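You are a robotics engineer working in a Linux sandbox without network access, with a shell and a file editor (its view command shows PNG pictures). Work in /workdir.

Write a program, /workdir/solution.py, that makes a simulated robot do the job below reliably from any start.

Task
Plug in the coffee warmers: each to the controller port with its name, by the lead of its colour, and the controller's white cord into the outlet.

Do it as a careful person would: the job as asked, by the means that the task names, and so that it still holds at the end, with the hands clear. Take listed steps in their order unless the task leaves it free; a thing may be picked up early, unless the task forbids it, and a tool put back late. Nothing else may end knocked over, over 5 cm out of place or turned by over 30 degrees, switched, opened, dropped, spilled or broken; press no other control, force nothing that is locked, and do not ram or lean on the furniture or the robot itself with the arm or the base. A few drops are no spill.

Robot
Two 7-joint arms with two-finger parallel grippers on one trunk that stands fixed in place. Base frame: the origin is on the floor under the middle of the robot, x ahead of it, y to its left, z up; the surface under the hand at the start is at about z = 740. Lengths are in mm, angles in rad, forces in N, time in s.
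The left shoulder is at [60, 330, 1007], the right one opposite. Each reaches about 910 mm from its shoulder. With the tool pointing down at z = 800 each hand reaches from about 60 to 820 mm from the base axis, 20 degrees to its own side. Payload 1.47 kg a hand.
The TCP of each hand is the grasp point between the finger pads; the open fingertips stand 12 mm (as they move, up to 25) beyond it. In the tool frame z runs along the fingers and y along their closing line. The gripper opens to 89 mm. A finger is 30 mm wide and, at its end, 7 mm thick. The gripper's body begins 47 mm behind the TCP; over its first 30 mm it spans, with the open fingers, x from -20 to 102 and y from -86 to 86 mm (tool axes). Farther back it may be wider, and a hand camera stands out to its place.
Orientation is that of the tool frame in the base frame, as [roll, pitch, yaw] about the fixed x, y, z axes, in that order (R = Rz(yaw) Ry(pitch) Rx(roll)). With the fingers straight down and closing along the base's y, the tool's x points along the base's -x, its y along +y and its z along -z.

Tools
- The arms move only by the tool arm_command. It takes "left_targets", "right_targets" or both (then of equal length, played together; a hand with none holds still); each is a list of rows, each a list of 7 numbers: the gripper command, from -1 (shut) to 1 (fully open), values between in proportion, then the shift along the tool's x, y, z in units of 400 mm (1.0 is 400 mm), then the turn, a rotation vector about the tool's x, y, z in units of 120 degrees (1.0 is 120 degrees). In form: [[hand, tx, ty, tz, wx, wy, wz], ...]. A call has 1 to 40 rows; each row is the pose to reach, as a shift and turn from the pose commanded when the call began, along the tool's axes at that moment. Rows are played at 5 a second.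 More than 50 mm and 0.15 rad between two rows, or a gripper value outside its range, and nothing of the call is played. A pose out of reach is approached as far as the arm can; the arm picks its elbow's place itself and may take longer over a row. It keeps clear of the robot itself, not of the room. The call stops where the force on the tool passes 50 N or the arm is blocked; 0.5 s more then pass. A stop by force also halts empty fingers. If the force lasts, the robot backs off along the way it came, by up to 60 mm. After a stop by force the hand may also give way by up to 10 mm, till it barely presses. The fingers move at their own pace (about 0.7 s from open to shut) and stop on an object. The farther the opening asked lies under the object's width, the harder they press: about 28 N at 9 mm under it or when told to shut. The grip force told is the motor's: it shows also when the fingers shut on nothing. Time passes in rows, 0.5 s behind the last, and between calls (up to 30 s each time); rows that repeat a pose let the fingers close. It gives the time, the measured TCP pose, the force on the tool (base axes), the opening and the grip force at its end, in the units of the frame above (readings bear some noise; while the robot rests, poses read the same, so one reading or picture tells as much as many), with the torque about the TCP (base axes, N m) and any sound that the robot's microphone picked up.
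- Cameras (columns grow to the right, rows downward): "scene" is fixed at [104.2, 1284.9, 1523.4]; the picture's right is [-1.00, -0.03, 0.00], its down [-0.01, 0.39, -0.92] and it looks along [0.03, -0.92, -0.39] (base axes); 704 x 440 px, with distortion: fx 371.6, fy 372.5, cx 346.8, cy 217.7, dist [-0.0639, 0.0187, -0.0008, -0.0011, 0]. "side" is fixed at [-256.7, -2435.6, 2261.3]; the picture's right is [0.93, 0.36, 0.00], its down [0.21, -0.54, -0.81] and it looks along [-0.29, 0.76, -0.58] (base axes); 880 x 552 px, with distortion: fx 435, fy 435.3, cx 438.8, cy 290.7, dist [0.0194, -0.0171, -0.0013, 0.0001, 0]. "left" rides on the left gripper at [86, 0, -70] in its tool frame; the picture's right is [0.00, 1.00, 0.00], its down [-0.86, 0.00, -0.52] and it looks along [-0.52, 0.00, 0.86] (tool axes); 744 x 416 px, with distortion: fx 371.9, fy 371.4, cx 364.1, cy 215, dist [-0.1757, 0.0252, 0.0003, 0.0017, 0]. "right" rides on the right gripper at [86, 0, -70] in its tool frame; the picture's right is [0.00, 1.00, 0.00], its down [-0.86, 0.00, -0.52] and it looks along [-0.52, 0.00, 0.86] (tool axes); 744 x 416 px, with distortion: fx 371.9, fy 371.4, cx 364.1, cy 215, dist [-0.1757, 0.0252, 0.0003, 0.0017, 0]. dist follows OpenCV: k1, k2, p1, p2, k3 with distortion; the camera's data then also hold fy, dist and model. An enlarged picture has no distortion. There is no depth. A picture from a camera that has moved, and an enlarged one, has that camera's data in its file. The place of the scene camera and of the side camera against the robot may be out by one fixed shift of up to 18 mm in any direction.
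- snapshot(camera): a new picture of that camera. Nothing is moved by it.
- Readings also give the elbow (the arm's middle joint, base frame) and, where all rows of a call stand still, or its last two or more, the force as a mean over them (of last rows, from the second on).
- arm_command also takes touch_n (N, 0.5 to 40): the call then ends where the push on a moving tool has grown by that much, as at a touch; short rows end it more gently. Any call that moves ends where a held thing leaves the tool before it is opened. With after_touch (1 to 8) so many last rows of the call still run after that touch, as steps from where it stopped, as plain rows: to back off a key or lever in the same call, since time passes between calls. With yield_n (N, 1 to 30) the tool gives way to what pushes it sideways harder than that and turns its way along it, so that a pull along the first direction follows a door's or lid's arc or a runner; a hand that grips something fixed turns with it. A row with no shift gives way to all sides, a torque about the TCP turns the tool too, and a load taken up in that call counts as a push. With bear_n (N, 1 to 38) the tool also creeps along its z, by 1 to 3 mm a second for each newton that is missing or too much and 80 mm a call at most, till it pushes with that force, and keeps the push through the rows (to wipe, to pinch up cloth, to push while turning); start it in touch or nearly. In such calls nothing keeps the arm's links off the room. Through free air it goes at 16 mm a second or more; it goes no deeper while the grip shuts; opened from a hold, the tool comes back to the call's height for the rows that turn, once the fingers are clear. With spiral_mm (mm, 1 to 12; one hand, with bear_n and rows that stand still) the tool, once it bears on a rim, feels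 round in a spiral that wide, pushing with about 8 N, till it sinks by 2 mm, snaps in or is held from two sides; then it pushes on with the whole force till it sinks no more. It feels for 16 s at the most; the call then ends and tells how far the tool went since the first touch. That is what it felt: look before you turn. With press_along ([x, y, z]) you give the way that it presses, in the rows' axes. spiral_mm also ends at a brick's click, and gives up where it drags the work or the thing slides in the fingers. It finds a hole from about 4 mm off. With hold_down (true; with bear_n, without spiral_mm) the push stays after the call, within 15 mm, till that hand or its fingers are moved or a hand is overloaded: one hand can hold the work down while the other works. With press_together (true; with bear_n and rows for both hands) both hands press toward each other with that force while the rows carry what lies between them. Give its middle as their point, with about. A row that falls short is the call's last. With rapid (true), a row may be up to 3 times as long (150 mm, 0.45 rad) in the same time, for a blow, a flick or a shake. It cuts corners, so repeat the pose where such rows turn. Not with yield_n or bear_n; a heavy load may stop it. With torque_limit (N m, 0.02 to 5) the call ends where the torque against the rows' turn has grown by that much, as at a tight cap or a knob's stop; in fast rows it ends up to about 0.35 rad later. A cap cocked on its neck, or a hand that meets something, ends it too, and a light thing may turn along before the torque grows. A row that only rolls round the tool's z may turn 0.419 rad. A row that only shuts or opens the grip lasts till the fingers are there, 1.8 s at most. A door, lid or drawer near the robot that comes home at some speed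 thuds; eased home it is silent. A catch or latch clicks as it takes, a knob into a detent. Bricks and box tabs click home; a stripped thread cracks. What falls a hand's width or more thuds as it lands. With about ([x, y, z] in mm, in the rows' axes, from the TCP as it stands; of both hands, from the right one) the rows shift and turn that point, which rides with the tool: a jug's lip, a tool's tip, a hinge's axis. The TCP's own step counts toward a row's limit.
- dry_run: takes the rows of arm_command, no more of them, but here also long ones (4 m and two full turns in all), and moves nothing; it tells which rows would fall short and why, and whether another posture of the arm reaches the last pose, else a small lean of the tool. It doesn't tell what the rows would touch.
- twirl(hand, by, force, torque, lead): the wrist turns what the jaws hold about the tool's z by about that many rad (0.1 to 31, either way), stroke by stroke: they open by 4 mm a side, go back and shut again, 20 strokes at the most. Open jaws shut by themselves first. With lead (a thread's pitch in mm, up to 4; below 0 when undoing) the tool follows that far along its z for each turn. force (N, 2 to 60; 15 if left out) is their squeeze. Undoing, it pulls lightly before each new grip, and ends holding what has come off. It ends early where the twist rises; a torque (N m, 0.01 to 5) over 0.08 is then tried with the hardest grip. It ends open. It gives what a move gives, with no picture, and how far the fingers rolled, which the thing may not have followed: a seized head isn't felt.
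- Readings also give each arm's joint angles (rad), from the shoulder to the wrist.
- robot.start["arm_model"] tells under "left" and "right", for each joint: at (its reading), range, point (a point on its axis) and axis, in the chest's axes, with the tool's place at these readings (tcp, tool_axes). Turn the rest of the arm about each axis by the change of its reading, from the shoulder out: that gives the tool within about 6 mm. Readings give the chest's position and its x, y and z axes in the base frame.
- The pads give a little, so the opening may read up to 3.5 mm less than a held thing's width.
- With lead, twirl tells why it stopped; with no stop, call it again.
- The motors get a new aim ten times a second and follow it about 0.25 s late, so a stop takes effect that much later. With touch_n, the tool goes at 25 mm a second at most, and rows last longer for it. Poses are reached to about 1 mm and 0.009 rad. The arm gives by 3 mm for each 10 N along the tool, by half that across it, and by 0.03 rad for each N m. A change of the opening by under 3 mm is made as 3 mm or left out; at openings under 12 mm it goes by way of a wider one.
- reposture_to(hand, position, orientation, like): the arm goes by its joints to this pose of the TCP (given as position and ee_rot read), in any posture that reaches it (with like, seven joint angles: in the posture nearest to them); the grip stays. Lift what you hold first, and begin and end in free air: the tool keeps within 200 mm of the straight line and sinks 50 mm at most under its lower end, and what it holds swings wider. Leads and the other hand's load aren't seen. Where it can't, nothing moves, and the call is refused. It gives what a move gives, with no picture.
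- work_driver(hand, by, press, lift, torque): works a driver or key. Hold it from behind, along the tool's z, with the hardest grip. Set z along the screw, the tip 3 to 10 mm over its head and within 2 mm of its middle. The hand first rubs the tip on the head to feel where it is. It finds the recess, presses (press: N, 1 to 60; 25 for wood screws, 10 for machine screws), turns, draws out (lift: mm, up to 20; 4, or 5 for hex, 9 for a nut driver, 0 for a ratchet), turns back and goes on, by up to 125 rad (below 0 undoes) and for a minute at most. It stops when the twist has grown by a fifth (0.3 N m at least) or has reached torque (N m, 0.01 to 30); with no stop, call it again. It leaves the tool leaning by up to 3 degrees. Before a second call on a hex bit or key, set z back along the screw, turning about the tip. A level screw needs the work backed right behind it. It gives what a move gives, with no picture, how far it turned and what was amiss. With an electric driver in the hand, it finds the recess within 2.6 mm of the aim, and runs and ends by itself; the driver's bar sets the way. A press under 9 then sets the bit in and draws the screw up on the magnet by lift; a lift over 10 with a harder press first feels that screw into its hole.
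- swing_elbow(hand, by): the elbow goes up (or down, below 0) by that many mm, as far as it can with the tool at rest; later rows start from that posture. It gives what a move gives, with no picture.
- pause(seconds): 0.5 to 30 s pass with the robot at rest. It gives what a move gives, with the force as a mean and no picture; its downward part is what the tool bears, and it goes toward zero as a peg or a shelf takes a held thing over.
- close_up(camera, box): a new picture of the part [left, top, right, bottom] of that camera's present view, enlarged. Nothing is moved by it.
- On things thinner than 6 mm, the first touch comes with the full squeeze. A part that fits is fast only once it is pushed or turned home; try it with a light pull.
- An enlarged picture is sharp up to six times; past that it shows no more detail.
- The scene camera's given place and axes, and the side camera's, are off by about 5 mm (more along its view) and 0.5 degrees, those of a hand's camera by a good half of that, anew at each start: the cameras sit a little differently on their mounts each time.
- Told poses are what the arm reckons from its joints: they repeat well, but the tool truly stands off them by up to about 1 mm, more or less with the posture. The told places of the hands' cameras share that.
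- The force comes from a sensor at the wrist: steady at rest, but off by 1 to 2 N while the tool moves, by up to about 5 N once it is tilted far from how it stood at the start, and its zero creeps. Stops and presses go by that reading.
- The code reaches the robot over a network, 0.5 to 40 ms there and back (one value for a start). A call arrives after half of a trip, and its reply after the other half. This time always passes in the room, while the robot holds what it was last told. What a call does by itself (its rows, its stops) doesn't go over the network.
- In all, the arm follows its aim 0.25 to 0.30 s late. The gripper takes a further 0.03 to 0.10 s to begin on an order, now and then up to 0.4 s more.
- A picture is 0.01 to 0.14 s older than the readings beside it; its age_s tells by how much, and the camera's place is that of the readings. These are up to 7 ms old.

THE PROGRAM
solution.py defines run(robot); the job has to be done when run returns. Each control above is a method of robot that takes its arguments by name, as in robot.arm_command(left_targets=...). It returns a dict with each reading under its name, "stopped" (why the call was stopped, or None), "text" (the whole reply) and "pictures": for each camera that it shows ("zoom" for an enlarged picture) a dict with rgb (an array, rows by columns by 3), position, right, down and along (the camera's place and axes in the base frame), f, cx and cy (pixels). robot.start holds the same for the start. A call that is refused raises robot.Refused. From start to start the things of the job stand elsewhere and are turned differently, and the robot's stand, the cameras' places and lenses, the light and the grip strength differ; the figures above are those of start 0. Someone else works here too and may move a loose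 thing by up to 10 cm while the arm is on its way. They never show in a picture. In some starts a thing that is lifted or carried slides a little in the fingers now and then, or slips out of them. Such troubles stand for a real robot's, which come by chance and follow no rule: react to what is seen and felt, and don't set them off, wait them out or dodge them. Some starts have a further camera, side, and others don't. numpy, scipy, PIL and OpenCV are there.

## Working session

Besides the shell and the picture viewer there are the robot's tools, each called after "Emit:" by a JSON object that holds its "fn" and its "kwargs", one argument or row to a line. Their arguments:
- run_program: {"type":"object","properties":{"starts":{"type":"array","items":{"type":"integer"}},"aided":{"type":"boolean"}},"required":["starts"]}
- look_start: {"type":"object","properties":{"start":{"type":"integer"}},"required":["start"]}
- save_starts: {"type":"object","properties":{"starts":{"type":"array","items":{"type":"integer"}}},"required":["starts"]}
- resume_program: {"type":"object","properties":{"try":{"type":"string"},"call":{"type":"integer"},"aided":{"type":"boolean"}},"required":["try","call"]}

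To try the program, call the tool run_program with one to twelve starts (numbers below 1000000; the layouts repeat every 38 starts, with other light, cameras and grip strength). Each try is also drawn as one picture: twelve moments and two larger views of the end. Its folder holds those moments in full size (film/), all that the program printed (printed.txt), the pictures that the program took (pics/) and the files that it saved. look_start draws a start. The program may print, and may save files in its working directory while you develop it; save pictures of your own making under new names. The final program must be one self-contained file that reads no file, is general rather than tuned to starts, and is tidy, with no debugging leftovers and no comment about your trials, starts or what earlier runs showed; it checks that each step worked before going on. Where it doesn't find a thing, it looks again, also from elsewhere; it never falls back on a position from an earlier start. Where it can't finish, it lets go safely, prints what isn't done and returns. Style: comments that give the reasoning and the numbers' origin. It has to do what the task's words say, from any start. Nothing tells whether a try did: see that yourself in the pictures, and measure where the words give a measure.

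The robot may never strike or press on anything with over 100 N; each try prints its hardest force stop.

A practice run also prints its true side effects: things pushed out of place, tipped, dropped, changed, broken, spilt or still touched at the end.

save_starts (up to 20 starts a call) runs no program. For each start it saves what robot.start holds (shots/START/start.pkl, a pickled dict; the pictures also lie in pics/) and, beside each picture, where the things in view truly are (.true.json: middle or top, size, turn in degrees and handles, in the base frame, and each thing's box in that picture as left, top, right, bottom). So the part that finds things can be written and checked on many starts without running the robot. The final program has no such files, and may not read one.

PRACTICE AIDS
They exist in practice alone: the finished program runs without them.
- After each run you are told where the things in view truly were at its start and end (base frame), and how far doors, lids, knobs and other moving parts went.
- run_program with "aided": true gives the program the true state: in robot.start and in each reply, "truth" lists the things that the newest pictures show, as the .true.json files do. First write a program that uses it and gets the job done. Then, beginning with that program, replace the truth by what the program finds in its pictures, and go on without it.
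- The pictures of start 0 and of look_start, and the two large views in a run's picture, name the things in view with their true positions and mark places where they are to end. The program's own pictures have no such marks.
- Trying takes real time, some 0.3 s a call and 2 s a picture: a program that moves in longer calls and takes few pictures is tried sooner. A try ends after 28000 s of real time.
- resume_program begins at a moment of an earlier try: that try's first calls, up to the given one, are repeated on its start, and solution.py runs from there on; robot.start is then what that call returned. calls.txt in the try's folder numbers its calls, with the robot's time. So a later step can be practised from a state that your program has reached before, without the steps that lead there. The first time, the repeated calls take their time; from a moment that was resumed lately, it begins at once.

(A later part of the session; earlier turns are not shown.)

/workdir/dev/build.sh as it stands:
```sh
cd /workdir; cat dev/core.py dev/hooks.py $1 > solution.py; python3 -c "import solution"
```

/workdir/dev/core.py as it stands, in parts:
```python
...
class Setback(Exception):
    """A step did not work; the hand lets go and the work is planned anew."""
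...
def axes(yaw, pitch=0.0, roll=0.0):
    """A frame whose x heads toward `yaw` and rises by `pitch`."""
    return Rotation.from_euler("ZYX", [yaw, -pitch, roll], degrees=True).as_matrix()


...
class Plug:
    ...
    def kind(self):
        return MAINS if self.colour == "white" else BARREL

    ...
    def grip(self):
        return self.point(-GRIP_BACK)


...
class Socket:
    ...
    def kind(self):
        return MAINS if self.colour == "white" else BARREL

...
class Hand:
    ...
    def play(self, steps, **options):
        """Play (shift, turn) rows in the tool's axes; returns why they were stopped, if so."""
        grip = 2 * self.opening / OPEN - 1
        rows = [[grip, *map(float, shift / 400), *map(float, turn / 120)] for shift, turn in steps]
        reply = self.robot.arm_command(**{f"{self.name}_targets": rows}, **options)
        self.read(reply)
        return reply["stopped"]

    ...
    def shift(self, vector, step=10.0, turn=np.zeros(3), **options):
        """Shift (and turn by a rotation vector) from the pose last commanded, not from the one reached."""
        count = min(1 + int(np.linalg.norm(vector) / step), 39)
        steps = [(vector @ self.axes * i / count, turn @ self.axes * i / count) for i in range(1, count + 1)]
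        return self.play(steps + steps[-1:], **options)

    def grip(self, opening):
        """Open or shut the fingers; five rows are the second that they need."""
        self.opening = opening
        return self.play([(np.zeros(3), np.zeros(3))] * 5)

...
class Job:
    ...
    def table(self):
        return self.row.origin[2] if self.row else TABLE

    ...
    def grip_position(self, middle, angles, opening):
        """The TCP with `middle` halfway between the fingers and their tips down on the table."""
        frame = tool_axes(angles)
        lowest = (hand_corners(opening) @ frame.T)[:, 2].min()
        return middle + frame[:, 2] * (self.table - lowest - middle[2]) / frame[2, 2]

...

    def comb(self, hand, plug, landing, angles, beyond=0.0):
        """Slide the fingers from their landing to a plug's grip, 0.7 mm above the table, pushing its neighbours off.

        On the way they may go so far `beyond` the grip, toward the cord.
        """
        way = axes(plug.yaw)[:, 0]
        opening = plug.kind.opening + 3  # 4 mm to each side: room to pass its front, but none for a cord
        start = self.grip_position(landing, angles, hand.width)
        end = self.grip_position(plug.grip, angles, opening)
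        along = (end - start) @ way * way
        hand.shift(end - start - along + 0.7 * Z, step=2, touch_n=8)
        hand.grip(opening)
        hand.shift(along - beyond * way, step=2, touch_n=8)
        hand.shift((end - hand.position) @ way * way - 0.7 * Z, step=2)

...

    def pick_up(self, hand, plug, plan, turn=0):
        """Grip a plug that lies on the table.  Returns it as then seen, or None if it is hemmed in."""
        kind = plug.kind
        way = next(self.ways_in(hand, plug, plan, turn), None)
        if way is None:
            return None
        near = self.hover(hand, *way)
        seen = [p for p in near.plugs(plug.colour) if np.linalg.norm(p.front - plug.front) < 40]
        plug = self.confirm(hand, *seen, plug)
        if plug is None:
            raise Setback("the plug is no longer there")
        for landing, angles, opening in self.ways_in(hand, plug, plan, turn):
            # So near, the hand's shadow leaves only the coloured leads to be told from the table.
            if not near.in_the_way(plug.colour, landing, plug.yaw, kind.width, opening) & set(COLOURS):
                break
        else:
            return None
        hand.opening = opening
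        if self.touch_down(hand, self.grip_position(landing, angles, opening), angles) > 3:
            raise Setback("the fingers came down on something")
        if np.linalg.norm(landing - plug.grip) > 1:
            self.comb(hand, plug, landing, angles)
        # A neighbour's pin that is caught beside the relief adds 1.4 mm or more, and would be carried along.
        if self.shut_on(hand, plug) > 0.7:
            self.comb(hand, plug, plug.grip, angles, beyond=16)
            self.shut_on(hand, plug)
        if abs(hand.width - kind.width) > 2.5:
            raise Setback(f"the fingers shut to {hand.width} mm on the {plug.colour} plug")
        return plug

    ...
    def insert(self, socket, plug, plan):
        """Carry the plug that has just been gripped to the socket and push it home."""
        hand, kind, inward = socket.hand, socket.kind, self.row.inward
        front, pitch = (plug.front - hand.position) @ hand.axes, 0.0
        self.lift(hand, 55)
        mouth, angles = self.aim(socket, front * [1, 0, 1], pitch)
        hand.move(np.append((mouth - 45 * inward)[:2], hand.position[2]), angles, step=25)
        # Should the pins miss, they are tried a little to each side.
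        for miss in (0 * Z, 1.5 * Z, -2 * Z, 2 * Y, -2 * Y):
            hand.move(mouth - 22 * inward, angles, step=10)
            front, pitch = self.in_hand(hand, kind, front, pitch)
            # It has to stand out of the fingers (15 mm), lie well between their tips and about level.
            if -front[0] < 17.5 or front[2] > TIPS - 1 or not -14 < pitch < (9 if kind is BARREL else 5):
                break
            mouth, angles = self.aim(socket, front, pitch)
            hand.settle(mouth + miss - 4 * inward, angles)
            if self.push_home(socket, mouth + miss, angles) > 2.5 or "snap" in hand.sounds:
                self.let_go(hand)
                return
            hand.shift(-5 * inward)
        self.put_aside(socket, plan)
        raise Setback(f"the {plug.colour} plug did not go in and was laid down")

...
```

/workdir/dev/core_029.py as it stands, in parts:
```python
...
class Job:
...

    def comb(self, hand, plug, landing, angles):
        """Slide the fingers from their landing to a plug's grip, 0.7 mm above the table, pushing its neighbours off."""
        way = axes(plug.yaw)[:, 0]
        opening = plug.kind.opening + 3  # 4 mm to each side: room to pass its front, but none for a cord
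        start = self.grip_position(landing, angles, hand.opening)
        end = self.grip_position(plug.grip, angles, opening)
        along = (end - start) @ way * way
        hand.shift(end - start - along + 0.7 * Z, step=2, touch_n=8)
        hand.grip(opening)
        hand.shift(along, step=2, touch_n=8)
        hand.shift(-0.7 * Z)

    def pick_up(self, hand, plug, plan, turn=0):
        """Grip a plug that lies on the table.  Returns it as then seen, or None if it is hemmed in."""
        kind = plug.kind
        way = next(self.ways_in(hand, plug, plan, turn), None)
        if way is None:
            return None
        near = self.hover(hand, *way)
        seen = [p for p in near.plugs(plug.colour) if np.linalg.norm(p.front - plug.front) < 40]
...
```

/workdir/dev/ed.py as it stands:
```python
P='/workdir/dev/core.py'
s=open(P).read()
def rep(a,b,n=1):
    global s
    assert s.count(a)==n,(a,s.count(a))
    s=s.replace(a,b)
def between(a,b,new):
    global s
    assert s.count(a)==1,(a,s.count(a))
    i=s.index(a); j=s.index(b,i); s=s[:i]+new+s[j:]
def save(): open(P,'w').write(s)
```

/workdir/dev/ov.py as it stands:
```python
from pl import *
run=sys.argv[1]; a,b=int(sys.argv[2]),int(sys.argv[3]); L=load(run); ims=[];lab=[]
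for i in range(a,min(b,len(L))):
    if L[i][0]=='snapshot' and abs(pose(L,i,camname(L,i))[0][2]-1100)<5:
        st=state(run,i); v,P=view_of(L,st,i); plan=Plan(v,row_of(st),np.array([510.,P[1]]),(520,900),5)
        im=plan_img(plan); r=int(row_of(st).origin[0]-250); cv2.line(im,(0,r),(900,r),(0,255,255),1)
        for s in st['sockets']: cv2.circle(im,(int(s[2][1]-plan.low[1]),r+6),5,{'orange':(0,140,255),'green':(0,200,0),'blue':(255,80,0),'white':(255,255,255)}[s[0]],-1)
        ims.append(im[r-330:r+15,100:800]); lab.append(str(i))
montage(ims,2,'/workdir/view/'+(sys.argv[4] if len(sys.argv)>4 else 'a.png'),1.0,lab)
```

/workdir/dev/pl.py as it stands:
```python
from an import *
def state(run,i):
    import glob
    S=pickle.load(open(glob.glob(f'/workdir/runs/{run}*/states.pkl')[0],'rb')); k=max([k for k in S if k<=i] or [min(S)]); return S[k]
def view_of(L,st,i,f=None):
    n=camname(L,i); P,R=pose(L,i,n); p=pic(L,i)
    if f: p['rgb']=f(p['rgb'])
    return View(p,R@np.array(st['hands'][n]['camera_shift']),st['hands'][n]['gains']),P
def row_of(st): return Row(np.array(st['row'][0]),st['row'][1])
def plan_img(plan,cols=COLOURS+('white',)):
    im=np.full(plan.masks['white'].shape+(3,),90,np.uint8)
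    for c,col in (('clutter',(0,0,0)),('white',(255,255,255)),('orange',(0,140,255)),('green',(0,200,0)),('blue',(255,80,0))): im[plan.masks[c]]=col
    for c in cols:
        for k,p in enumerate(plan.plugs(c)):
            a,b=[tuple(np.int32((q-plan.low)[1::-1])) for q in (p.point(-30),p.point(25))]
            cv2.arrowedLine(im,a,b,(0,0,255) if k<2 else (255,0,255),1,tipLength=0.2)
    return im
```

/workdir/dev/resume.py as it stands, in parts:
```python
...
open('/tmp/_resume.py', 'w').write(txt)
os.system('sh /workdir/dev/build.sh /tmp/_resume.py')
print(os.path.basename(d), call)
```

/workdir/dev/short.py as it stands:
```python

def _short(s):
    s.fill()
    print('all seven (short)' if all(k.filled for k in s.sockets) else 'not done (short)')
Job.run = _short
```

View /workdir/view/b.png

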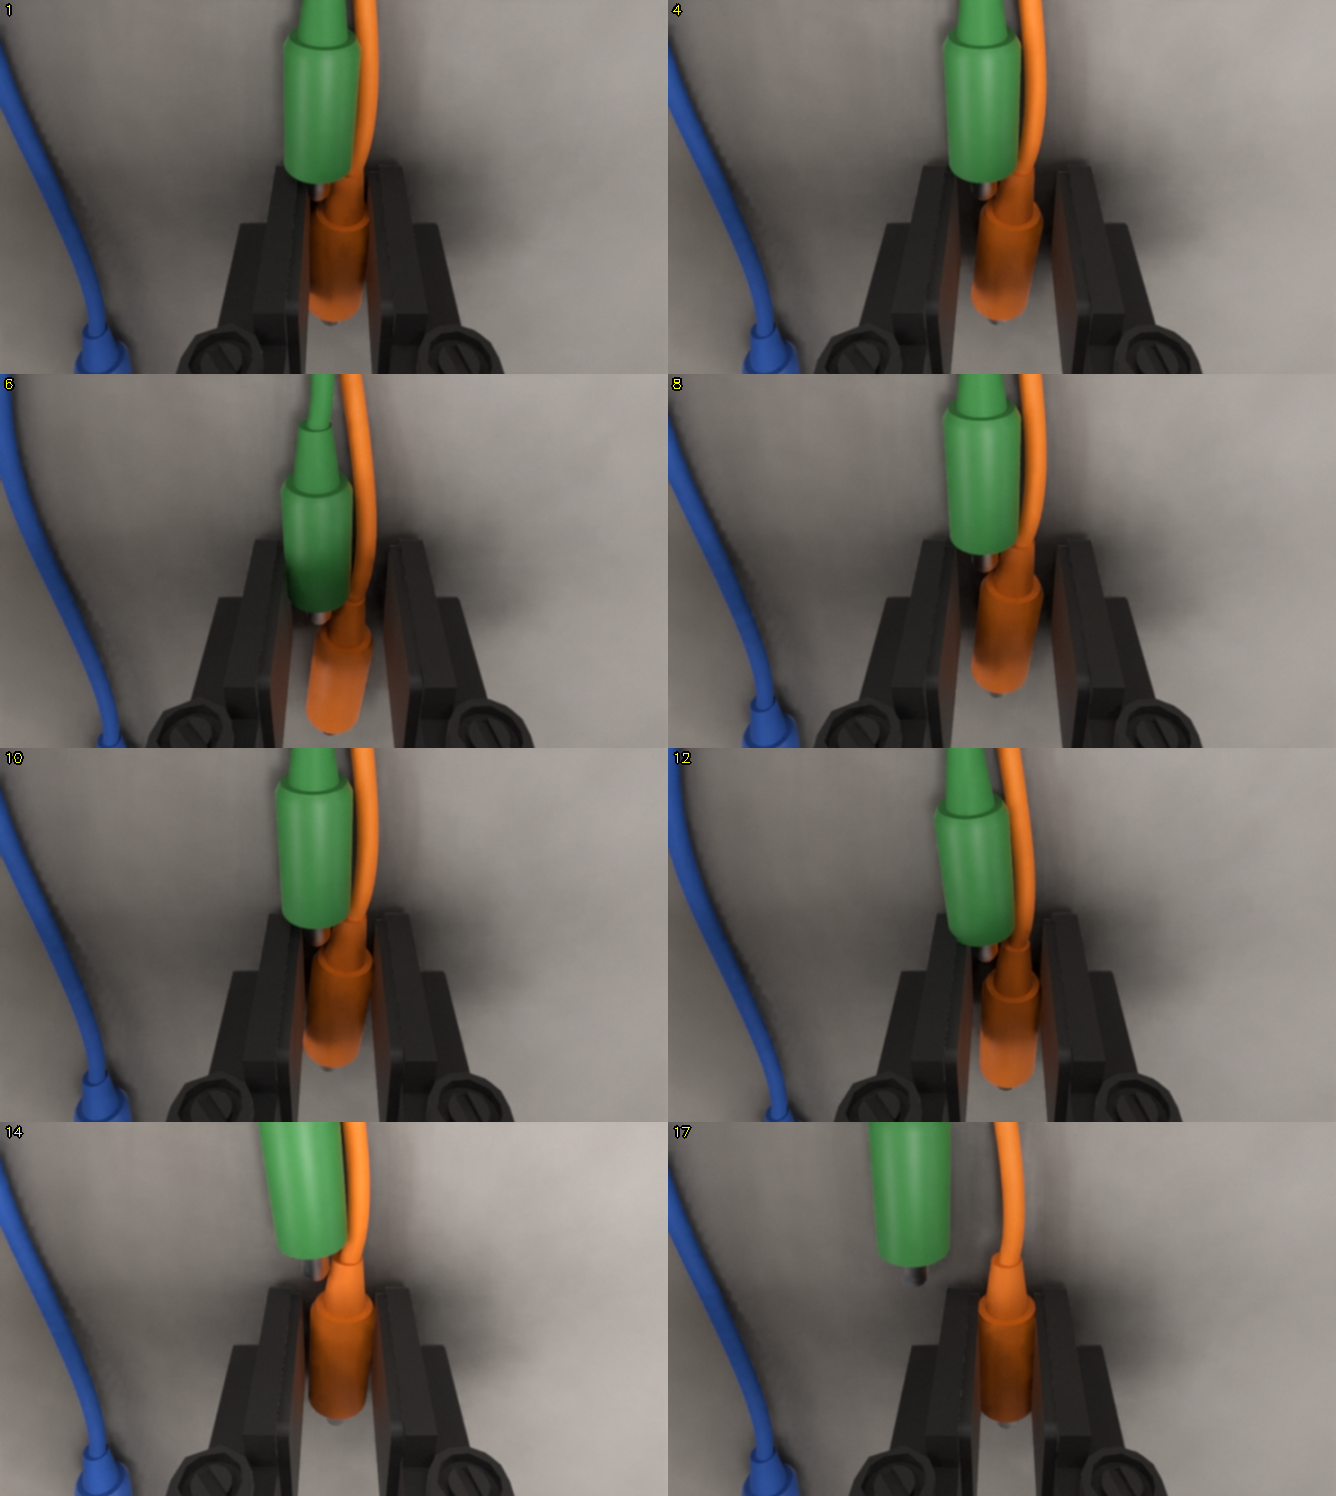

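```bash
cd /workdir && cat > /tmp/e2.py <<'EOF'
import sys; sys.path.insert(0,'/workdir/dev')
import ed
from ed import rep, between, save
between('''    def comb(self, hand, plug, landing, angles, beyond=0.0):''', '''    def pick_up(self''', '''    def comb(self, hand, plug, landing, angles):
        """Slide the fingers from their landing to a plug's grip, 0.7 mm above the table, pushing its neighbours off."""
        way = axes(plug.yaw)[:, 0]
        opening = plug.kind.opening + 3  # 4 mm to each side: room to pass its front, but none for a cord
        start = self.grip_position(landing, angles, hand.opening)
        end = self.grip_position(plug.grip, angles, opening)
        along = (end - start) @ way * way
        hand.shift(end - start - along + 0.7 * Z, step=2, touch_n=8)
        hand.grip(opening)
        hand.shift(along, step=2, touch_n=8)
        hand.shift(-0.7 * Z)

    def shut_on(self, hand, kind):
        """Shut the fingers on the table.  A leaning hand's lower finger rises as it shuts, so it sinks by as much."""
        sink = (hand.opening - kind.width) / 2 * abs(np.sin(np.radians(hand.angles[2])))
        hand.opening = 0
        hand.play([(-sink * Z @ hand.axes, np.zeros(3))] * 5)

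''')
between('''        # A neighbour's pin that is caught beside''', '''        if abs(hand.width - kind.width) > 2.5:
            raise Setback(f"the fingers shut to {hand.width} mm on the {plug.colour} plug")''', '''        self.shut_on(hand, kind)
        # A neighbour's pin that is caught beside the relief holds the fingers 1.4 mm wider, and would be carried
        # along.  The plug is then taken by its front half, which will do for moving it to where it is gripped anew.
        if hand.width > kind.width + 1.2:
            hand.grip(kind.opening)
            hand.shift(12 * axes(plug.yaw)[:, 0] + Z, step=3)
            self.shut_on(hand, kind)
''')
rep('''raise Setback(f"the {plug.colour} plug did not go in and was laid down")''', '''raise Setback(f"the {plug.colour} plug was laid down to be gripped anew")''')
save()
EOF
python /tmp/e2.py && dev/py dev/resume.py 029_start88 170 dev/short.py
```

```text
029_start88 170
```

Emit:
{"fn": "resume_program", "kwargs": {
  "try": "029_start88",
  "call": 170
}}

```text
start 88: the program ran to its end; ended at 452 s after 151 calls; force stops 0; side effects: none; picture: runs/032_start88/film.png
truly, at the start (base frame, mm): green lead middle [571.0, 25.0, 743.0]; green plug middle [575.0, 336.0, 746.0], turned 180.0 degrees; green plug middle [564.0, -287.0, 746.0], turned -173.0 degrees; orange lead middle [543.0, 104.0, 743.0]; orange plug middle [557.0, 418.0, 746.0], turned -12.0 degrees; orange plug middle [534.0, -210.0, 746.0], turned 179.0 degrees; blue lead middle [656.0, 63.0, 743.0]; blue plug middle [676.0, 374.0, 746.0], turned -11.0 degrees; blue plug middle [638.0, -248.0, 746.0], turned 180.0 degrees; white mains cord middle [626.0, -383.0, 746.0]; white mains plug middle [608.0, -464.0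, 754.0], turned -90.0 degrees
truly, at the end (base frame, mm): green lead middle [603.0, 61.0, 771.0]; green plug middle [685.0, 325.0, 780.0], turned 113.0 degrees; green plug middle [685.0, -142.0, 780.0], turned -138.0 degrees; orange lead middle [603.0, -16.0, 766.0]; orange plug middle [685.0, 165.0, 780.0], turned -88.0 degrees; orange plug middle [685.0, -277.0, 780.0], turned -122.0 degrees; blue lead middle [540.0, -69.0, 752.0]; blue plug middle [685.0, 5.0, 780.0], turned 47.0 degrees; blue plug middle [685.0, -210.0, 780.0], turned 97.0 degrees; white mains cord middle [626.0, -383.0, 746.0]; white mains plug middle [608.0, -464.0, 754.0], turned -90.0 degrees
    [comb 185] orange [ 5. -0.] open 19.0
setback: the orange plug was laid down to be gripped anew
all seven (short)
[cpu] 8 pics 23
```

```bash
cd /workdir && cat runs/032_start88/trace.txt | cut -c1-200; dev/py dev/ov.py 032_start88 0 200 a.png
```

```text
[call 170]
      rank orange gap 142 y 292 yaw 87 [0, 1, 0, 0, 0, 10]
      rank green gap 134 y 250 yaw 88 [0, 1, 0, 0, 3, 50]
      rank blue gap 74 y 342 yaw 80 [0, 1, 0, 1, 0, 0]
    [lying 175] [558.9 317.2 746.3] yaw 87.6 pitch -0.2 met 0.84 [0.81, 0.81, 0.84, 0.28] 
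the warmer's DECAF port: orange plug at [559. 317.], heading 88
    [lying 179] [557.8 316.1 746.2] yaw 87.7 pitch -1.5 met 0.97 [0.97, 0.95, 0.63, 0.45, 0.96, 0.97, 0.56, 0.46] 
    [touch 185] -0.0 angles [87.7  0.  -0. ]
    [comb 185] orange [ 5. -0.] open 19.0
    [behind 198] [ 0.8 -0.1 -1.4  0.7] strength 0.44 
    held at [-10.7  -0.1  21.6] pitch 0.7
    [lay_down 198] 
setback: the orange plug was laid down to be gripped anew
[call 202]
      rank orange gap 215 y 227 yaw 51 [0, 1, 0, 1, 0, 0]
      rank green gap 139 y 210 yaw 66 [0, 1, 0, 1, 1, 0]
      rank blue gap 74 y 342 yaw 80 [0, 1, 0, 1, 0, 0]
    [lying 207] [628.9 365.3 745.8] yaw 82.5 pitch 1.8 met 0.97 [0.95, 0.97, 0.93, 0.36] 
the warmer's HOT WATER port: blue plug at [629. 365.], heading 83
    [lying 211] [627.4 365.3 745.9] yaw 81.6 pitch -2.1 met 0.99 [0.99, 0.99, 0.51, 0.45, 0.99, 0.93, 0.65, 0.26] 
    [touch 217] 0.1 angles [81.6  0.  -0. ]
    [behind 223] [2.  0.  0.1 0.3] strength 0.41 
    held at [-24.    0.   19.6] pitch 0.3
    push 2.3/-1 3.3/2 4.6/5 5.6/6 6.5/8 7.3/11 9.4/9 11.0/10*(0.0,-0.8) 11.5/14 11.5/19 11.5/23 11.3/4 11.3/2 11.3/-0
    [behind 242] [ 3.1 -0.  -0.1 -1.1] strength 0.40 
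    standoff the warmer's HOT WATER port 0.1
[call 242]
      rank orange gap 213 y 239 yaw 63 [0, 1, 0, 1, 0, 0]
      rank green gap 147 y 196 yaw 63 [0, 1, 0, 1, 0, 0]
    [lying 247] [497.2 260.7 746.1] yaw 63.8 pitch 0.3 met 0.85 [0.85, 0.83, 0.84, 0.3] 
the warmer's DECAF port: orange plug at [497. 261.], heading 64
    [lying 251] [496.7 260.1 746. ] yaw 63.6 pitch -2.2 met 0.99 [0.99, 0.98, 0.55, 0.41, 0.99, 0.97, 0.61, 0.42] 
    [touch 257] 0.1 angles [63.6  0.  -0. ]
    [behind 263] [ 1.7  0.1 -0.3  1.1] strength 0.43 
    held at [-23.5   0.1  19.4] pitch 1.1
    push 2.0/-1 2.7/3 3.7/5 4.8/8 5.4/11 6.0/13 6.6/16 8.4/17 10.2/16*(0.4,-0.8) 10.9/19 10.9/24 10.7/4 10.8/2 10.7/1
    [behind 282] [ 3.7  0.3 -0.1 -1.2] strength 0.42 
    standoff the warmer's DECAF port -0.4
[call 282]
      rank green gap 140 y 212 yaw 80 [0, 1, 0, 1, 0, 0]
    [lying 287] [563.3 236.2 745.8] yaw 82.5 pitch 1.0 met 0.84 [0.84, 0.6, 0.83, 0.38] 
the warmer's REGULAR port: green plug at [563. 236.], heading 83
    [lying 291] [562.8 236.3 745.5] yaw 82.0 pitch -2.1 met 0.99 [0.99, 0.99, 0.48, 0.47, 0.99, 0.98, 0.65, 0.24] 
    [touch 298] 0.1 angles [82.  0. -0.]
    [behind 304] [0.8 0.3 1.  0.5] strength 0.38 
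    held at [-22.5   0.3  18.9] pitch 0.5
    push 4.3/-1 4.2/3 5.2/8 5.8/10 6.9/13 9.0/12 10.8/14*(0.4,-0.2) 10.8/19 10.8/24 10.6/4 10.6/2 10.7/0
    [behind 321] [ 3.4 -0.1 -0.2 -1.2] strength 0.40 
    standoff the warmer's REGULAR port -0.1
all seven (short)
[cpu] 8 pics 23
```

View /workdir/view/a.png

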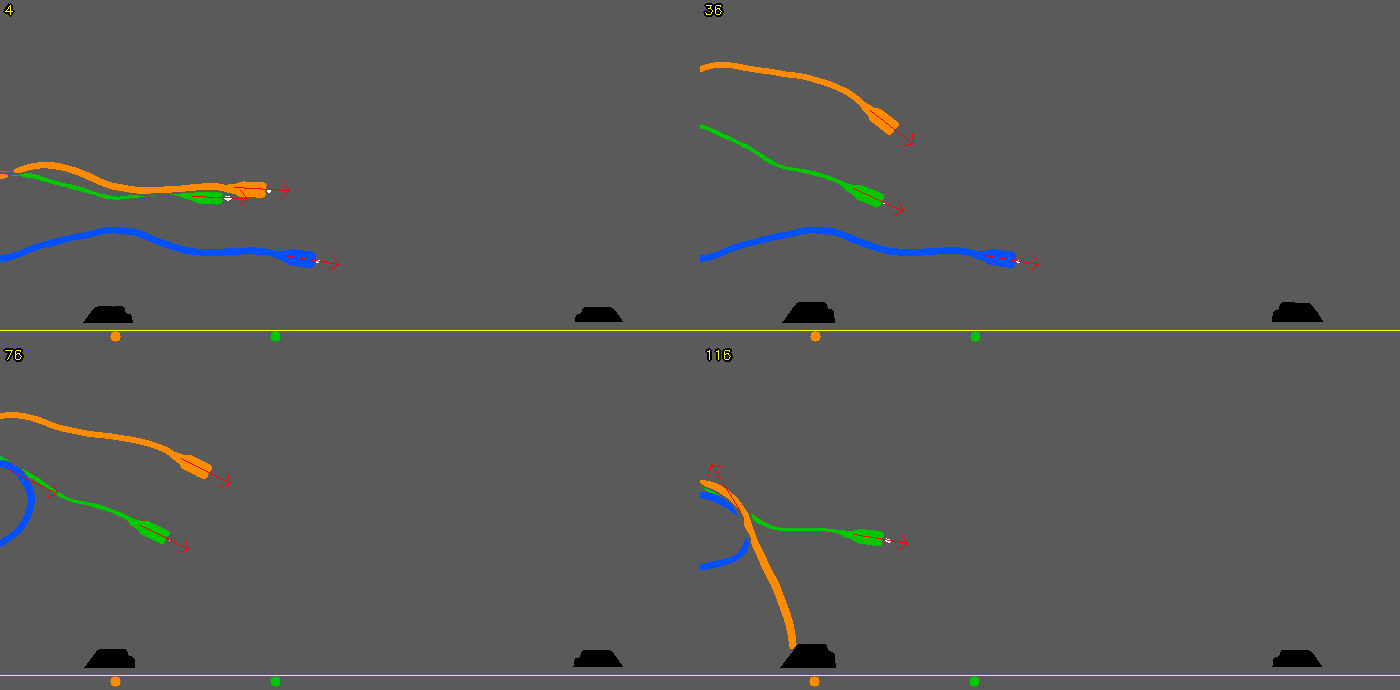

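```bash
cd /workdir && cp dev/core.py dev/core_033.py && sh dev/build.sh
```

```text
(no output)
```

Emit:
{"fn": "run_program", "kwargs": {
  "starts": [126,132,120,118,124,130,131,114,115,116,119,121]
}}

```text
start 126: the program ran to its end; ended at 591 s after 425 calls; force stops 0; side effects: none; picture: runs/033_start126/film.png
truly, at the start (base frame, mm): green lead middle [571.0, 25.0, 743.0]; green plug middle [575.0, 336.0, 746.0], turned 180.0 degrees; green plug middle [564.0, -287.0, 746.0], turned -173.0 degrees; orange lead middle [543.0, 104.0, 743.0]; orange plug middle [557.0, 418.0, 746.0], turned -12.0 degrees; orange plug middle [534.0, -210.0, 746.0], turned 179.0 degrees; blue lead middle [656.0, 63.0, 743.0]; blue plug middle [676.0, 374.0, 746.0], turned -11.0 degrees; blue plug middle [638.0, -248.0, 746.0], turned 180.0 degrees; white mains cord middle [626.0, -383.0, 746.0]; white mains plug middle [608.0, -464.0, 754.0], turned -90.0 degrees
truly, at the end (base frame, mm): green lead middle [602.0, 61.0, 771.0]; green plug middle [685.0, 325.0, 780.0], turned 17.0 degrees; green plug middle [685.0, -142.0, 780.0], turned -180.0 degrees; orange lead middle [602.0, -14.0, 766.0]; orange plug middle [685.0, 165.0, 780.0], turned -78.0 degrees; orange plug middle [683.0, -277.0, 780.0], turned 176.0 degrees; blue lead middle [539.0, -70.0, 752.0]; blue plug middle [685.0, 5.0, 780.0], turned -71.0 degrees; blue plug middle [685.0, -210.0, 780.0], turned 97.0 degrees; white mains cord middle [649.0, -364.0, 770.0]; white mains plug middle [688.0, -425.0, 809.0], turned -90.0 degrees
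    [press_home 162] 
    [hook 195] blue 
    [comb 218] orange [10.  0.] open 19.0
setback: the orange plug was laid down to be gripped anew
all seven plugs are in
[cpu] 23 pics 74

start 132: the program ran to its end; ended at 599 s after 430 calls; force stops 0; side effects: none; picture: runs/033_start132/film.png
truly, at the start (base frame, mm): green lead middle [614.0, 239.0, 743.0]; green plug middle [666.0, 549.0, 746.0], turned 170.0 degrees; green plug middle [587.0, -75.0, 746.0], turned 156.0 degrees; orange lead middle [537.0, 305.0, 743.0]; orange plug middle [578.0, 618.0, 746.0], turned -23.0 degrees; orange plug middle [497.0, -8.0, 746.0], turned 175.0 degrees; blue lead middle [637.0, 239.0, 743.0]; blue plug middle [632.0, 549.0, 746.0], turned 179.0 degrees; blue plug middle [635.0, -73.0, 746.0], turned -178.0 degrees; white mains cord middle [630.0, -167.0, 746.0]; white mains plug middle [625.0, -233.0, 754.0], turned -90.0 degrees
truly, at the end (base frame, mm): green lead middle [579.0, 272.0, 754.0]; green plug middle [684.0, 525.0, 780.0], turned 157.0 degrees; green plug middle [684.0, 58.0, 779.0], turned -108.0 degrees; orange lead middle [568.0, 159.0, 757.0]; orange plug middle [685.0, 365.0, 780.0], turned 178.0 degrees; orange plug middle [685.0, -77.0, 780.0], turned 168.0 degrees; blue lead middle [553.0, 166.0, 761.0]; blue plug middle [685.0, 205.0, 780.0], turned 90.0 degrees; blue plug middle [685.0, -10.0, 780.0], turned 101.0 degrees; white mains cord middle [649.0, -167.0, 769.0]; white mains plug middle [687.0, -225.0, 809.0], turned -90.0 degrees; red knob middle [535.0, -435.0, 754.0], turned -90.0 degrees; black chute middle [555.0, -515.0, 759.0], turned -90.0 degrees; catch pan middle [648.0, -375.0, 751.0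], turned -90.0 degrees; wheel housing middle [655.0, -515.0, 760.0], turned -90.0 degrees
    [hook 169] green 
setback: the fingers came down on something
setback: the fingers came down on something
    [draw_out 212] blue 
    [comb 241] blue [49.  0.] open 0
all seven plugs are in
[cpu] 23 pics 80

start 120: the program ran to its end; ended at 536 s after 394 calls; force stops 0; side effects: none; picture: runs/033_start120/film.png
truly, at the start (base frame, mm): green lead middle [462.0, 86.0, 743.0]; green plug middle [521.0, 394.0, 746.0], turned -13.0 degrees; green plug middle [403.0, -222.0, 746.0], turned 174.0 degrees; orange lead middle [552.0, 254.0, 744.0]; orange plug middle [517.0, 570.0, 746.0], turned 53.0 degrees; orange plug middle [597.0, -56.0, 746.0], turned 85.0 degrees; blue lead middle [573.0, 154.0, 743.0]; blue plug middle [563.0, 466.0, 746.0], turned 122.0 degrees; blue plug middle [594.0, -156.0, 746.0], turned 168.0 degrees; white mains cord middle [580.0, -246.0, 746.0]; white mains plug middle [575.0, -291.0, 754.0], turned -85.0 degrees
truly, at the end (base frame, mm): green lead middle [525.0, 192.0, 756.0]; green plug middle [635.0, 425.0, 780.0], turned -50.0 degrees; green plug middle [635.0, -42.0, 780.0], turned -180.0 degrees; orange lead middle [513.0, 33.0, 755.0]; orange plug middle [635.0, 265.0, 780.0], turned -60.0 degrees; orange plug middle [635.0, -178.0, 780.0], turned -137.0 degrees; blue lead middle [525.0, 35.0, 756.0]; blue plug middle [635.0, 105.0, 780.0], turned -86.0 degrees; blue plug middle [635.0, -110.0, 780.0], turned -123.0 degrees; white mains cord middle [599.0, -267.0, 770.0]; white mains plug middle [637.0, -325.0, 809.0], turned -90.0 degrees; red knob middle [485.0, -535.0, 754.0], turned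 -90.0 degrees; catch pan middle [598.0, -475.0, 751.0], turned -90.0 degrees; black chute middle [505.0, -615.0, 759.0], turned -90.0 degrees
    [hook 48] orange 
    [comb 75] orange [49. 12.] open 0
    [comb 162] blue [-10.  -0.] open 19.0
    [comb 208] green [15. -0.] open 19.0
    [comb 289] orange [-10.  -0.] open 19.0
all seven plugs are in
[cpu] 21 pics 69

start 118: the program ran to its end; ended at 558 s after 409 calls; force stops 0; side effects: none; picture: runs/033_start118/film.png
truly, at the start (base frame, mm): green lead middle [503.0, 92.0, 743.0]; green plug middle [559.0, 401.0, 746.0], turned -12.0 degrees; green plug middle [449.0, -217.0, 746.0], turned 174.0 degrees; orange lead middle [636.0, 274.0, 743.0]; orange plug middle [613.0, 586.0, 746.0], turned -1.0 degrees; orange plug middle [661.0, -37.0, 746.0], turned -13.0 degrees; blue lead middle [617.0, 125.0, 744.0]; blue plug middle [607.0, 435.0, 747.0], turned -2.0 degrees; blue plug middle [631.0, -186.0, 746.0], turned 180.0 degrees; white mains cord middle [621.0, -271.0, 746.0]; white mains plug middle [588.0, -344.0, 754.0], turned -91.0 degrees
truly, at the end (base frame, mm): green lead middle [567.0, 186.0, 755.0]; green plug middle [685.0, 425.0, 780.0], turned 63.0 degrees; green plug middle [685.0, -41.0, 780.0], turned -160.0 degrees; orange lead middle [562.0, 52.0, 754.0]; orange plug middle [684.0, 265.0, 779.0], turned 17.0 degrees; orange plug middle [684.0, -177.0, 780.0], turned -153.0 degrees; blue lead middle [559.0, 54.0, 755.0]; blue plug middle [685.0, 105.0, 780.0], turned -2.0 degrees; blue plug middle [685.0, -110.0, 780.0], turned -150.0 degrees; white mains cord middle [650.0, -262.0, 770.0]; white mains plug middle [688.0, -325.0, 809.0],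 turned -90.0 degrees; red knob middle [535.0, -535.0, 754.0], turned -90.0 degrees; catch pan middle [648.0, -475.0, 751.0], turned -90.0 degrees
    [hook 48] orange 
    [comb 72] orange [-20.  -0.] open 19.0
    [comb 156] blue [35. -0.] open 19.0
setback: the blue plug was laid down to be gripped anew
    [comb 224] blue [25.  0.] open 19.0
all seven plugs are in
[cpu] 23 pics 74

start 124: the program ran to its end; ended at 492 s after 364 calls; force stops 0; side effects: none; picture: runs/033_start124/film.png
truly, at the start (base frame, mm): green lead middle [572.0, 173.0, 744.0]; green plug middle [580.0, 482.0, 746.0], turned -5.0 degrees; green plug middle [572.0, -135.0, 748.0], turned -178.0 degrees; orange lead middle [427.0, 64.0, 743.0]; orange plug middle [478.0, 376.0, 746.0], turned -25.0 degrees; orange plug middle [377.0, -248.0, 746.0], turned 173.0 degrees; blue lead middle [591.0, 37.0, 743.0]; blue plug middle [614.0, 343.0, 746.0], turned -29.0 degrees; blue plug middle [572.0, -271.0, 747.0], turned -91.0 degrees; white mains cord middle [633.0, -265.0, 746.0]; white mains plug middle [637.0, -335.0, 754.0], turned -96.0 degrees
truly, at the end (base frame, mm): green lead middle [572.0, 181.0, 756.0]; green plug middle [685.0, 425.0, 780.0], turned 164.0 degrees; green plug middle [685.0, -41.0, 779.0], turned -156.0 degrees; orange lead middle [559.0, 49.0, 755.0]; orange plug middle [685.0, -178.0, 780.0], turned -135.0 degrees; blue lead middle [552.0, 28.0, 753.0]; blue plug middle [685.0, 105.0, 780.0], turned -36.0 degrees; blue plug middle [685.0, -110.0, 780.0], turned -108.0 degrees; white mains cord middle [649.0, -270.0, 768.0]; white mains plug middle [687.0, -325.0, 809.0], turned -90.0 degrees; red knob middle [535.0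, -535.0, 754.0], turned -90.0 degrees; catch pan middle [648.0, -475.0, 751.0], turned -90.0 degrees
    [comb 57] green [50. -0.] open 0
    [comb 137] blue [15. -0.] open 19.0
all seven plugs are in
[cpu] 22 pics 67

start 130: the program ran to its end; ended at 547 s after 401 calls; force stops 0; side effects: none; picture: runs/033_start130/film.png
truly, at the start (base frame, mm): green lead middle [625.0, 22.0, 745.0]; green plug middle [597.0, 336.0, 746.0], turned 138.0 degrees; green plug middle [664.0, -288.0, 746.0], turned -151.0 degrees; orange lead middle [518.0, 123.0, 743.0]; orange plug middle [519.0, 439.0, 746.0], turned -16.0 degrees; orange plug middle [517.0, -193.0, 746.0], turned -178.0 degrees; blue lead middle [663.0, 109.0, 743.0]; blue plug middle [666.0, 421.0, 746.0], turned -8.0 degrees; blue plug middle [661.0, -203.0, 746.0], turned -165.0 degrees; white mains cord middle [621.0, -249.0, 746.0]; white mains plug middle [588.0, -295.0, 754.0], turned -83.0 degrees; black chute middle [555.0, -615.0, 759.0], turned -90.0 degrees; red knob middle [535.0, -535.0, 754.0], turned -90.0 degrees
truly, at the end (base frame, mm): green lead middle [571.0, 188.0, 758.0]; green plug middle [685.0, 425.0, 780.0], turned 77.0 degrees; green plug middle [685.0, -42.0, 779.0], turned 98.0 degrees; orange lead middle [557.0, 50.0, 755.0]; orange plug middle [685.0, 265.0, 780.0], turned -73.0 degrees; orange plug middle [685.0, -178.0, 780.0], turned -163.0 degrees; blue lead middle [546.0, 5.0, 754.0]; blue plug middle [685.0, 105.0, 780.0], turned 87.0 degrees; blue plug middle [685.0, -110.0, 780.0], turned -152.0 degrees; white mains cord middle [650.0, -262.0, 770.0]; white mains plug middle [687.0, -325.0, 809.0], turned -90.0 degrees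; red knob middle [535.0, -535.0, 754.0], turned -90.0 degrees; catch pan middle [647.0, -475.0, 751.0], turned -90.0 degrees
    [hook 48] blue 
    [hook 64] blue 
    [hook 200] blue 
all seven plugs are in
[cpu] 23 pics 73

start 131: the program ran to its end; ended at 570 s after 404 calls; force stops 0; side effects: none; picture: runs/033_start131/film.png
truly, at the start (base frame, mm): green lead middle [630.0, 241.0, 743.0]; green plug middle [640.0, 555.0, 746.0], turned 92.0 degrees; green plug middle [665.0, -71.0, 746.0], turned 126.0 degrees; orange lead middle [471.0, 111.0, 743.0]; orange plug middle [430.0, 424.0, 746.0], turned -8.0 degrees; orange plug middle [513.0, -202.0, 746.0], turned -170.0 degrees; blue lead middle [640.0, 126.0, 743.0]; blue plug middle [653.0, 438.0, 746.0], turned -11.0 degrees; blue plug middle [629.0, -185.0, 746.0], turned -179.0 degrees; white mains cord middle [631.0, -254.0, 746.0]; white mains plug middle [627.0, -313.0, 754.0], turned -91.0 degrees
truly, at the end (base frame, mm): green lead middle [571.0, 180.0, 756.0]; green plug middle [685.0, 425.0, 780.0], turned 170.0 degrees; green plug middle [685.0, -41.0, 780.0], turned 99.0 degrees; orange lead middle [561.0, 44.0, 758.0]; orange plug middle [685.0, 265.0, 780.0], turned -66.0 degrees; orange plug middle [685.0, -178.0, 780.0], turned 144.0 degrees; blue lead middle [556.0, 51.0, 754.0]; blue plug middle [685.0, 105.0, 780.0], turned 84.0 degrees; blue plug middle [685.0, -110.0, 780.0], turned 173.0 degrees; white mains cord middle [649.0, -268.0, 769.0]; white mains plug middle [687.0, -325.0, 809.0], turned -90.0 degrees; red knob middle [535.0, -535.0, 754.0], turned -90.0 degrees; catch pan middle [648.0, -475.0, 751.0], turned -90.0 degrees
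    [hook 48] green 
    [comb 72] green [50. 12.] open 0
    [hook 184] blue 
    [draw_out 198] green 
all seven plugs are in
[cpu] 23 pics 74

start 114: the program ran to its end; ended at 475 s after 358 calls; force stops 0; side effects: none; picture: runs/033_start114/film.png
truly, at the start (base frame, mm): green lead middle [572.0, 193.0, 743.0]; green plug middle [573.0, 507.0, 746.0], turned -6.0 degrees; green plug middle [573.0, -121.0, 746.0], turned -172.0 degrees; orange lead middle [445.0, 160.0, 743.0]; orange plug middle [472.0, 475.0, 746.0], turned -20.0 degrees; orange plug middle [419.0, -155.0, 746.0], turned 177.0 degrees; blue lead middle [626.0, 156.0, 743.0]; blue plug middle [646.0, 467.0, 746.0], turned -12.0 degrees; blue plug middle [607.0, -156.0, 746.0], turned 180.0 degrees; white mains cord middle [625.0, -221.0, 746.0]; white mains plug middle [608.0, -288.0, 754.0], turned -86.0 degrees
truly, at the end (base frame, mm): green lead middle [573.0, 229.0, 756.0]; green plug middle [685.0, 475.0, 780.0], turned -113.0 degrees; green plug middle [685.0, 8.0, 780.0], turned 168.0 degrees; orange lead middle [561.0, 97.0, 758.0]; orange plug middle [685.0, 315.0, 780.0], turned -52.0 degrees; orange plug middle [685.0, -127.0, 780.0], turned 177.0 degrees; blue lead middle [558.0, 107.0, 754.0]; blue plug middle [685.0, 155.0, 780.0], turned 83.0 degrees; blue plug middle [685.0, -60.0, 780.0], turned -179.0 degrees; white mains cord middle [649.0, -213.0, 770.0]; white mains plug middle [687.0, -275.0, 809.0], turned -90.0 degrees; red knob middle [535.0, -485.0, 754.0], turned -90.0 degrees; black chute middle [555.0, -565.0, 759.0], turned -90.0 degrees; catch pan middle [648.0, -425.0, 751.0], turned -90.0 degrees
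all seven plugs are in
[cpu] 23 pics 67

start 115: the program ran to its end; ended at 476 s after 362 calls; force stops 0; side effects: none; picture: runs/033_start115/film.png
truly, at the start (base frame, mm): green lead middle [401.0, 153.0, 743.0]; green plug middle [436.0, 465.0, 746.0], turned -9.0 degrees; green plug middle [366.0, -159.0, 746.0], turned 178.0 degrees; orange lead middle [497.0, 274.0, 743.0]; orange plug middle [501.0, 590.0, 746.0], turned -16.0 degrees; orange plug middle [493.0, -42.0, 746.0], turned -179.0 degrees; blue lead middle [538.0, 250.0, 743.0]; blue plug middle [542.0, 562.0, 746.0], turned -9.0 degrees; blue plug middle [535.0, -62.0, 746.0], turned -177.0 degrees; white mains cord middle [580.0, -149.0, 746.0]; white mains plug middle [574.0, -201.0, 754.0], turned -89.0 degrees; catch pan middle [597.0, -375.0, 751.0], turned -90.0 degrees; red knob middle [485.0, -435.0, 754.0], turned -90.0 degrees
truly, at the end (base frame, mm): green lead middle [521.0, 290.0, 756.0]; green plug middle [635.0, 525.0, 780.0], turned -100.0 degrees; green plug middle [635.0, 58.0, 780.0], turned -125.0 degrees; orange lead middle [511.0, 141.0, 755.0]; orange plug middle [635.0, 365.0, 780.0], turned -107.0 degrees; orange plug middle [635.0, -78.0, 780.0], turned 170.0 degrees; blue lead middle [504.0, 155.0, 753.0]; blue plug middle [635.0, 205.0, 780.0], turned 60.0 degrees; blue plug middle [635.0, -10.0, 780.0], turned 140.0 degrees; white mains cord middle [599.0, -168.0, 770.0]; white mains plug middle [637.0, -225.0, 809.0], turned -90.0 degrees; red knob middle [485.0, -435.0, 754.0], turned -90.0 degrees; black chute middle [505.0, -515.0, 759.0], turned -90.0 degrees; catch pan middle [597.0, -375.0, 751.0], turned -90.0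 degrees; wheel housing middle [605.0, -515.0, 760.0], turned -90.0 degrees; clear hopper middle [746.0, -375.0, 793.0], turned -90.0 degrees
all seven plugs are in
[cpu] 22 pics 67

start 116: the program ran to its end; ended at 576 s after 414 calls; force stops 0; side effects: none; picture: runs/033_start116/film.png
truly, at the start (base frame, mm): green lead middle [609.0, 222.0, 743.0]; green plug middle [605.0, 536.0, 746.0], turned -2.0 degrees; green plug middle [614.0, -92.0, 746.0], turned -175.0 degrees; orange lead middle [471.0, 231.0, 743.0]; orange plug middle [449.0, 546.0, 746.0], turned -11.0 degrees; orange plug middle [494.0, -84.0, 746.0], turned -174.0 degrees; blue lead middle [567.0, 179.0, 743.0]; blue plug middle [573.0, 491.0, 746.0], turned -9.0 degrees; blue plug middle [562.0, -133.0, 746.0], turned -178.0 degrees; white mains cord middle [572.0, -214.0, 746.0]; white mains plug middle [544.0, -276.0, 754.0], turned -86.0 degrees
truly, at the end (base frame, mm): green lead middle [527.0, 242.0, 755.0]; green plug middle [634.0, 475.0, 780.0], turned 40.0 degrees; green plug middle [635.0, 8.0, 780.0], turned -163.0 degrees; orange lead middle [509.0, 93.0, 755.0]; orange plug middle [634.0, 315.0, 781.0], turned 180.0 degrees; orange plug middle [635.0, -128.0, 780.0], turned -174.0 degrees; blue lead middle [516.0, 105.0, 755.0]; blue plug middle [635.0, 155.0, 780.0], turned -4.0 degrees; blue plug middle [635.0, -60.0, 780.0], turned -128.0 degrees; white mains cord middle [600.0, -212.0, 770.0]; white mains plug middle [637.0, -275.0, 809.0], turned -90.0 degrees; red knob middle [485.0, -485.0, 754.0], turned -90.0 degrees; catch pan middle [598.0, -425.0, 751.0], turned -90.0 degrees; black chute middle [505.0, -565.0, 759.0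], turned -90.0 degrees; wheel housing middle [605.0, -565.0, 760.0], turned -90.0 degrees
    [hook 48] green 
    [hook 65] green 
setback: the green lead could not be swept out
    [comb 125] green [5. 0.] open 19.0
    [hook 202] green 
    [comb 228] blue [-25.  -0.] open 19.0
all seven plugs are in
[cpu] 23 pics 73

start 119: the program ran to its end; ended at 498 s after 370 calls; force stops 0; side effects: none; picture: runs/033_start119/film.png
truly, at the start (base frame, mm): green lead middle [417.0, 64.0, 743.0]; green plug middle [403.0, 371.0, 746.0], turned -2.0 degrees; green plug middle [421.0, -244.0, 746.0], turned -164.0 degrees; orange lead middle [415.0, 144.0, 743.0]; orange plug middle [477.0, 454.0, 746.0], turned -7.0 degrees; orange plug middle [342.0, -162.0, 746.0], turned 170.0 degrees; blue lead middle [530.0, 134.0, 743.0]; blue plug middle [549.0, 445.0, 746.0], turned -11.0 degrees; blue plug middle [513.0, -178.0, 746.0], turned 180.0 degrees; white mains cord middle [569.0, -259.0, 746.0]; white mains plug middle [529.0, -329.0, 754.0], turned -96.0 degrees; catch pan middle [598.0, -475.0, 751.0], turned -90.0 degrees; red knob middle [485.0, -535.0, 754.0], turned -90.0 degrees; clear hopper middle [746.0, -475.0, 793.0], turned -90.0 degrees; black chute middle [505.0, -615.0, 759.0], turned -90.0 degrees
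truly, at the end (base frame, mm): green lead middle [521.0, 187.0, 756.0]; green plug middle [635.0, 425.0, 780.0], turned 26.0 degrees; green plug middle [635.0, -42.0, 780.0], turned -174.0 degrees; orange lead middle [514.0, 55.0, 756.0]; orange plug middle [635.0, 265.0, 780.0], turned 53.0 degrees; orange plug middle [635.0, -177.0, 780.0], turned -130.0 degrees; blue lead middle [500.0, 47.0, 753.0]; blue plug middle [635.0, 105.0, 780.0], turned 13.0 degrees; blue plug middle [635.0, -110.0, 780.0], turned 148.0 degrees; white mains cord middle [600.0, -261.0, 770.0]; white mains plug middle [638.0, -325.0, 809.0], turned -90.0 degrees; red knob middle [485.0, -535.0, 754.0], turned -90.0 degrees; catch pan middle [598.0, -475.0, 751.0], turned -90.0 degrees; black chute middle [505.0, -615.0, 759.0], turned -90.0 degrees
all seven plugs are in
[cpu] 22 pics 68

start 121: the program ran to its end; ended at 587 s after 414 calls; force stops 0; side effects: none; picture: runs/033_start121/film.png
truly, at the start (base frame, mm): green lead middle [672.0, 183.0, 743.0]; green plug middle [681.0, 497.0, 746.0], turned -4.0 degrees; green plug middle [663.0, -131.0, 746.0], turned -177.0 degrees; orange lead middle [572.0, 174.0, 743.0]; orange plug middle [613.0, 487.0, 746.0], turned -22.0 degrees; orange plug middle [532.0, -139.0, 746.0], turned 172.0 degrees; blue lead middle [577.0, 61.0, 743.0]; blue plug middle [589.0, 374.0, 746.0], turned 176.0 degrees; blue plug middle [507.0, -244.0, 746.0], turned 130.0 degrees; white mains cord middle [635.0, -298.0, 746.0]; white mains plug middle [639.0, -360.0, 754.0], turned -96.0 degrees
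truly, at the end (base frame, mm): green lead middle [574.0, 144.0, 753.0]; green plug middle [685.0, 375.0, 780.0], turned 59.0 degrees; green plug middle [685.0, -92.0, 780.0], turned 95.0 degrees; orange lead middle [562.0, -2.0, 755.0]; orange plug middle [685.0, 215.0, 780.0], turned -97.0 degrees; orange plug middle [685.0, -228.0, 780.0], turned 177.0 degrees; blue lead middle [541.0, -104.0, 754.0]; blue plug middle [685.0, 55.0, 780.0], turned -64.0 degrees; blue plug middle [685.0, -160.0, 780.0], turned -157.0 degrees; white mains cord middle [649.0, -318.0, 769.0]; white mains plug middle [688.0, -375.0, 809.0], turned -90.0 degrees; red knob middle [535.0, -585.0, 754.0], turned -90.0 degrees
    [hook 48] green 
    [draw_out 64] orange 
    [hook 206] green 
    [comb 231] blue [35. -0.] open 19.0
    [comb 275] orange [49. -0.] open 0
all seven plugs are in
[cpu] 23 pics 74
```

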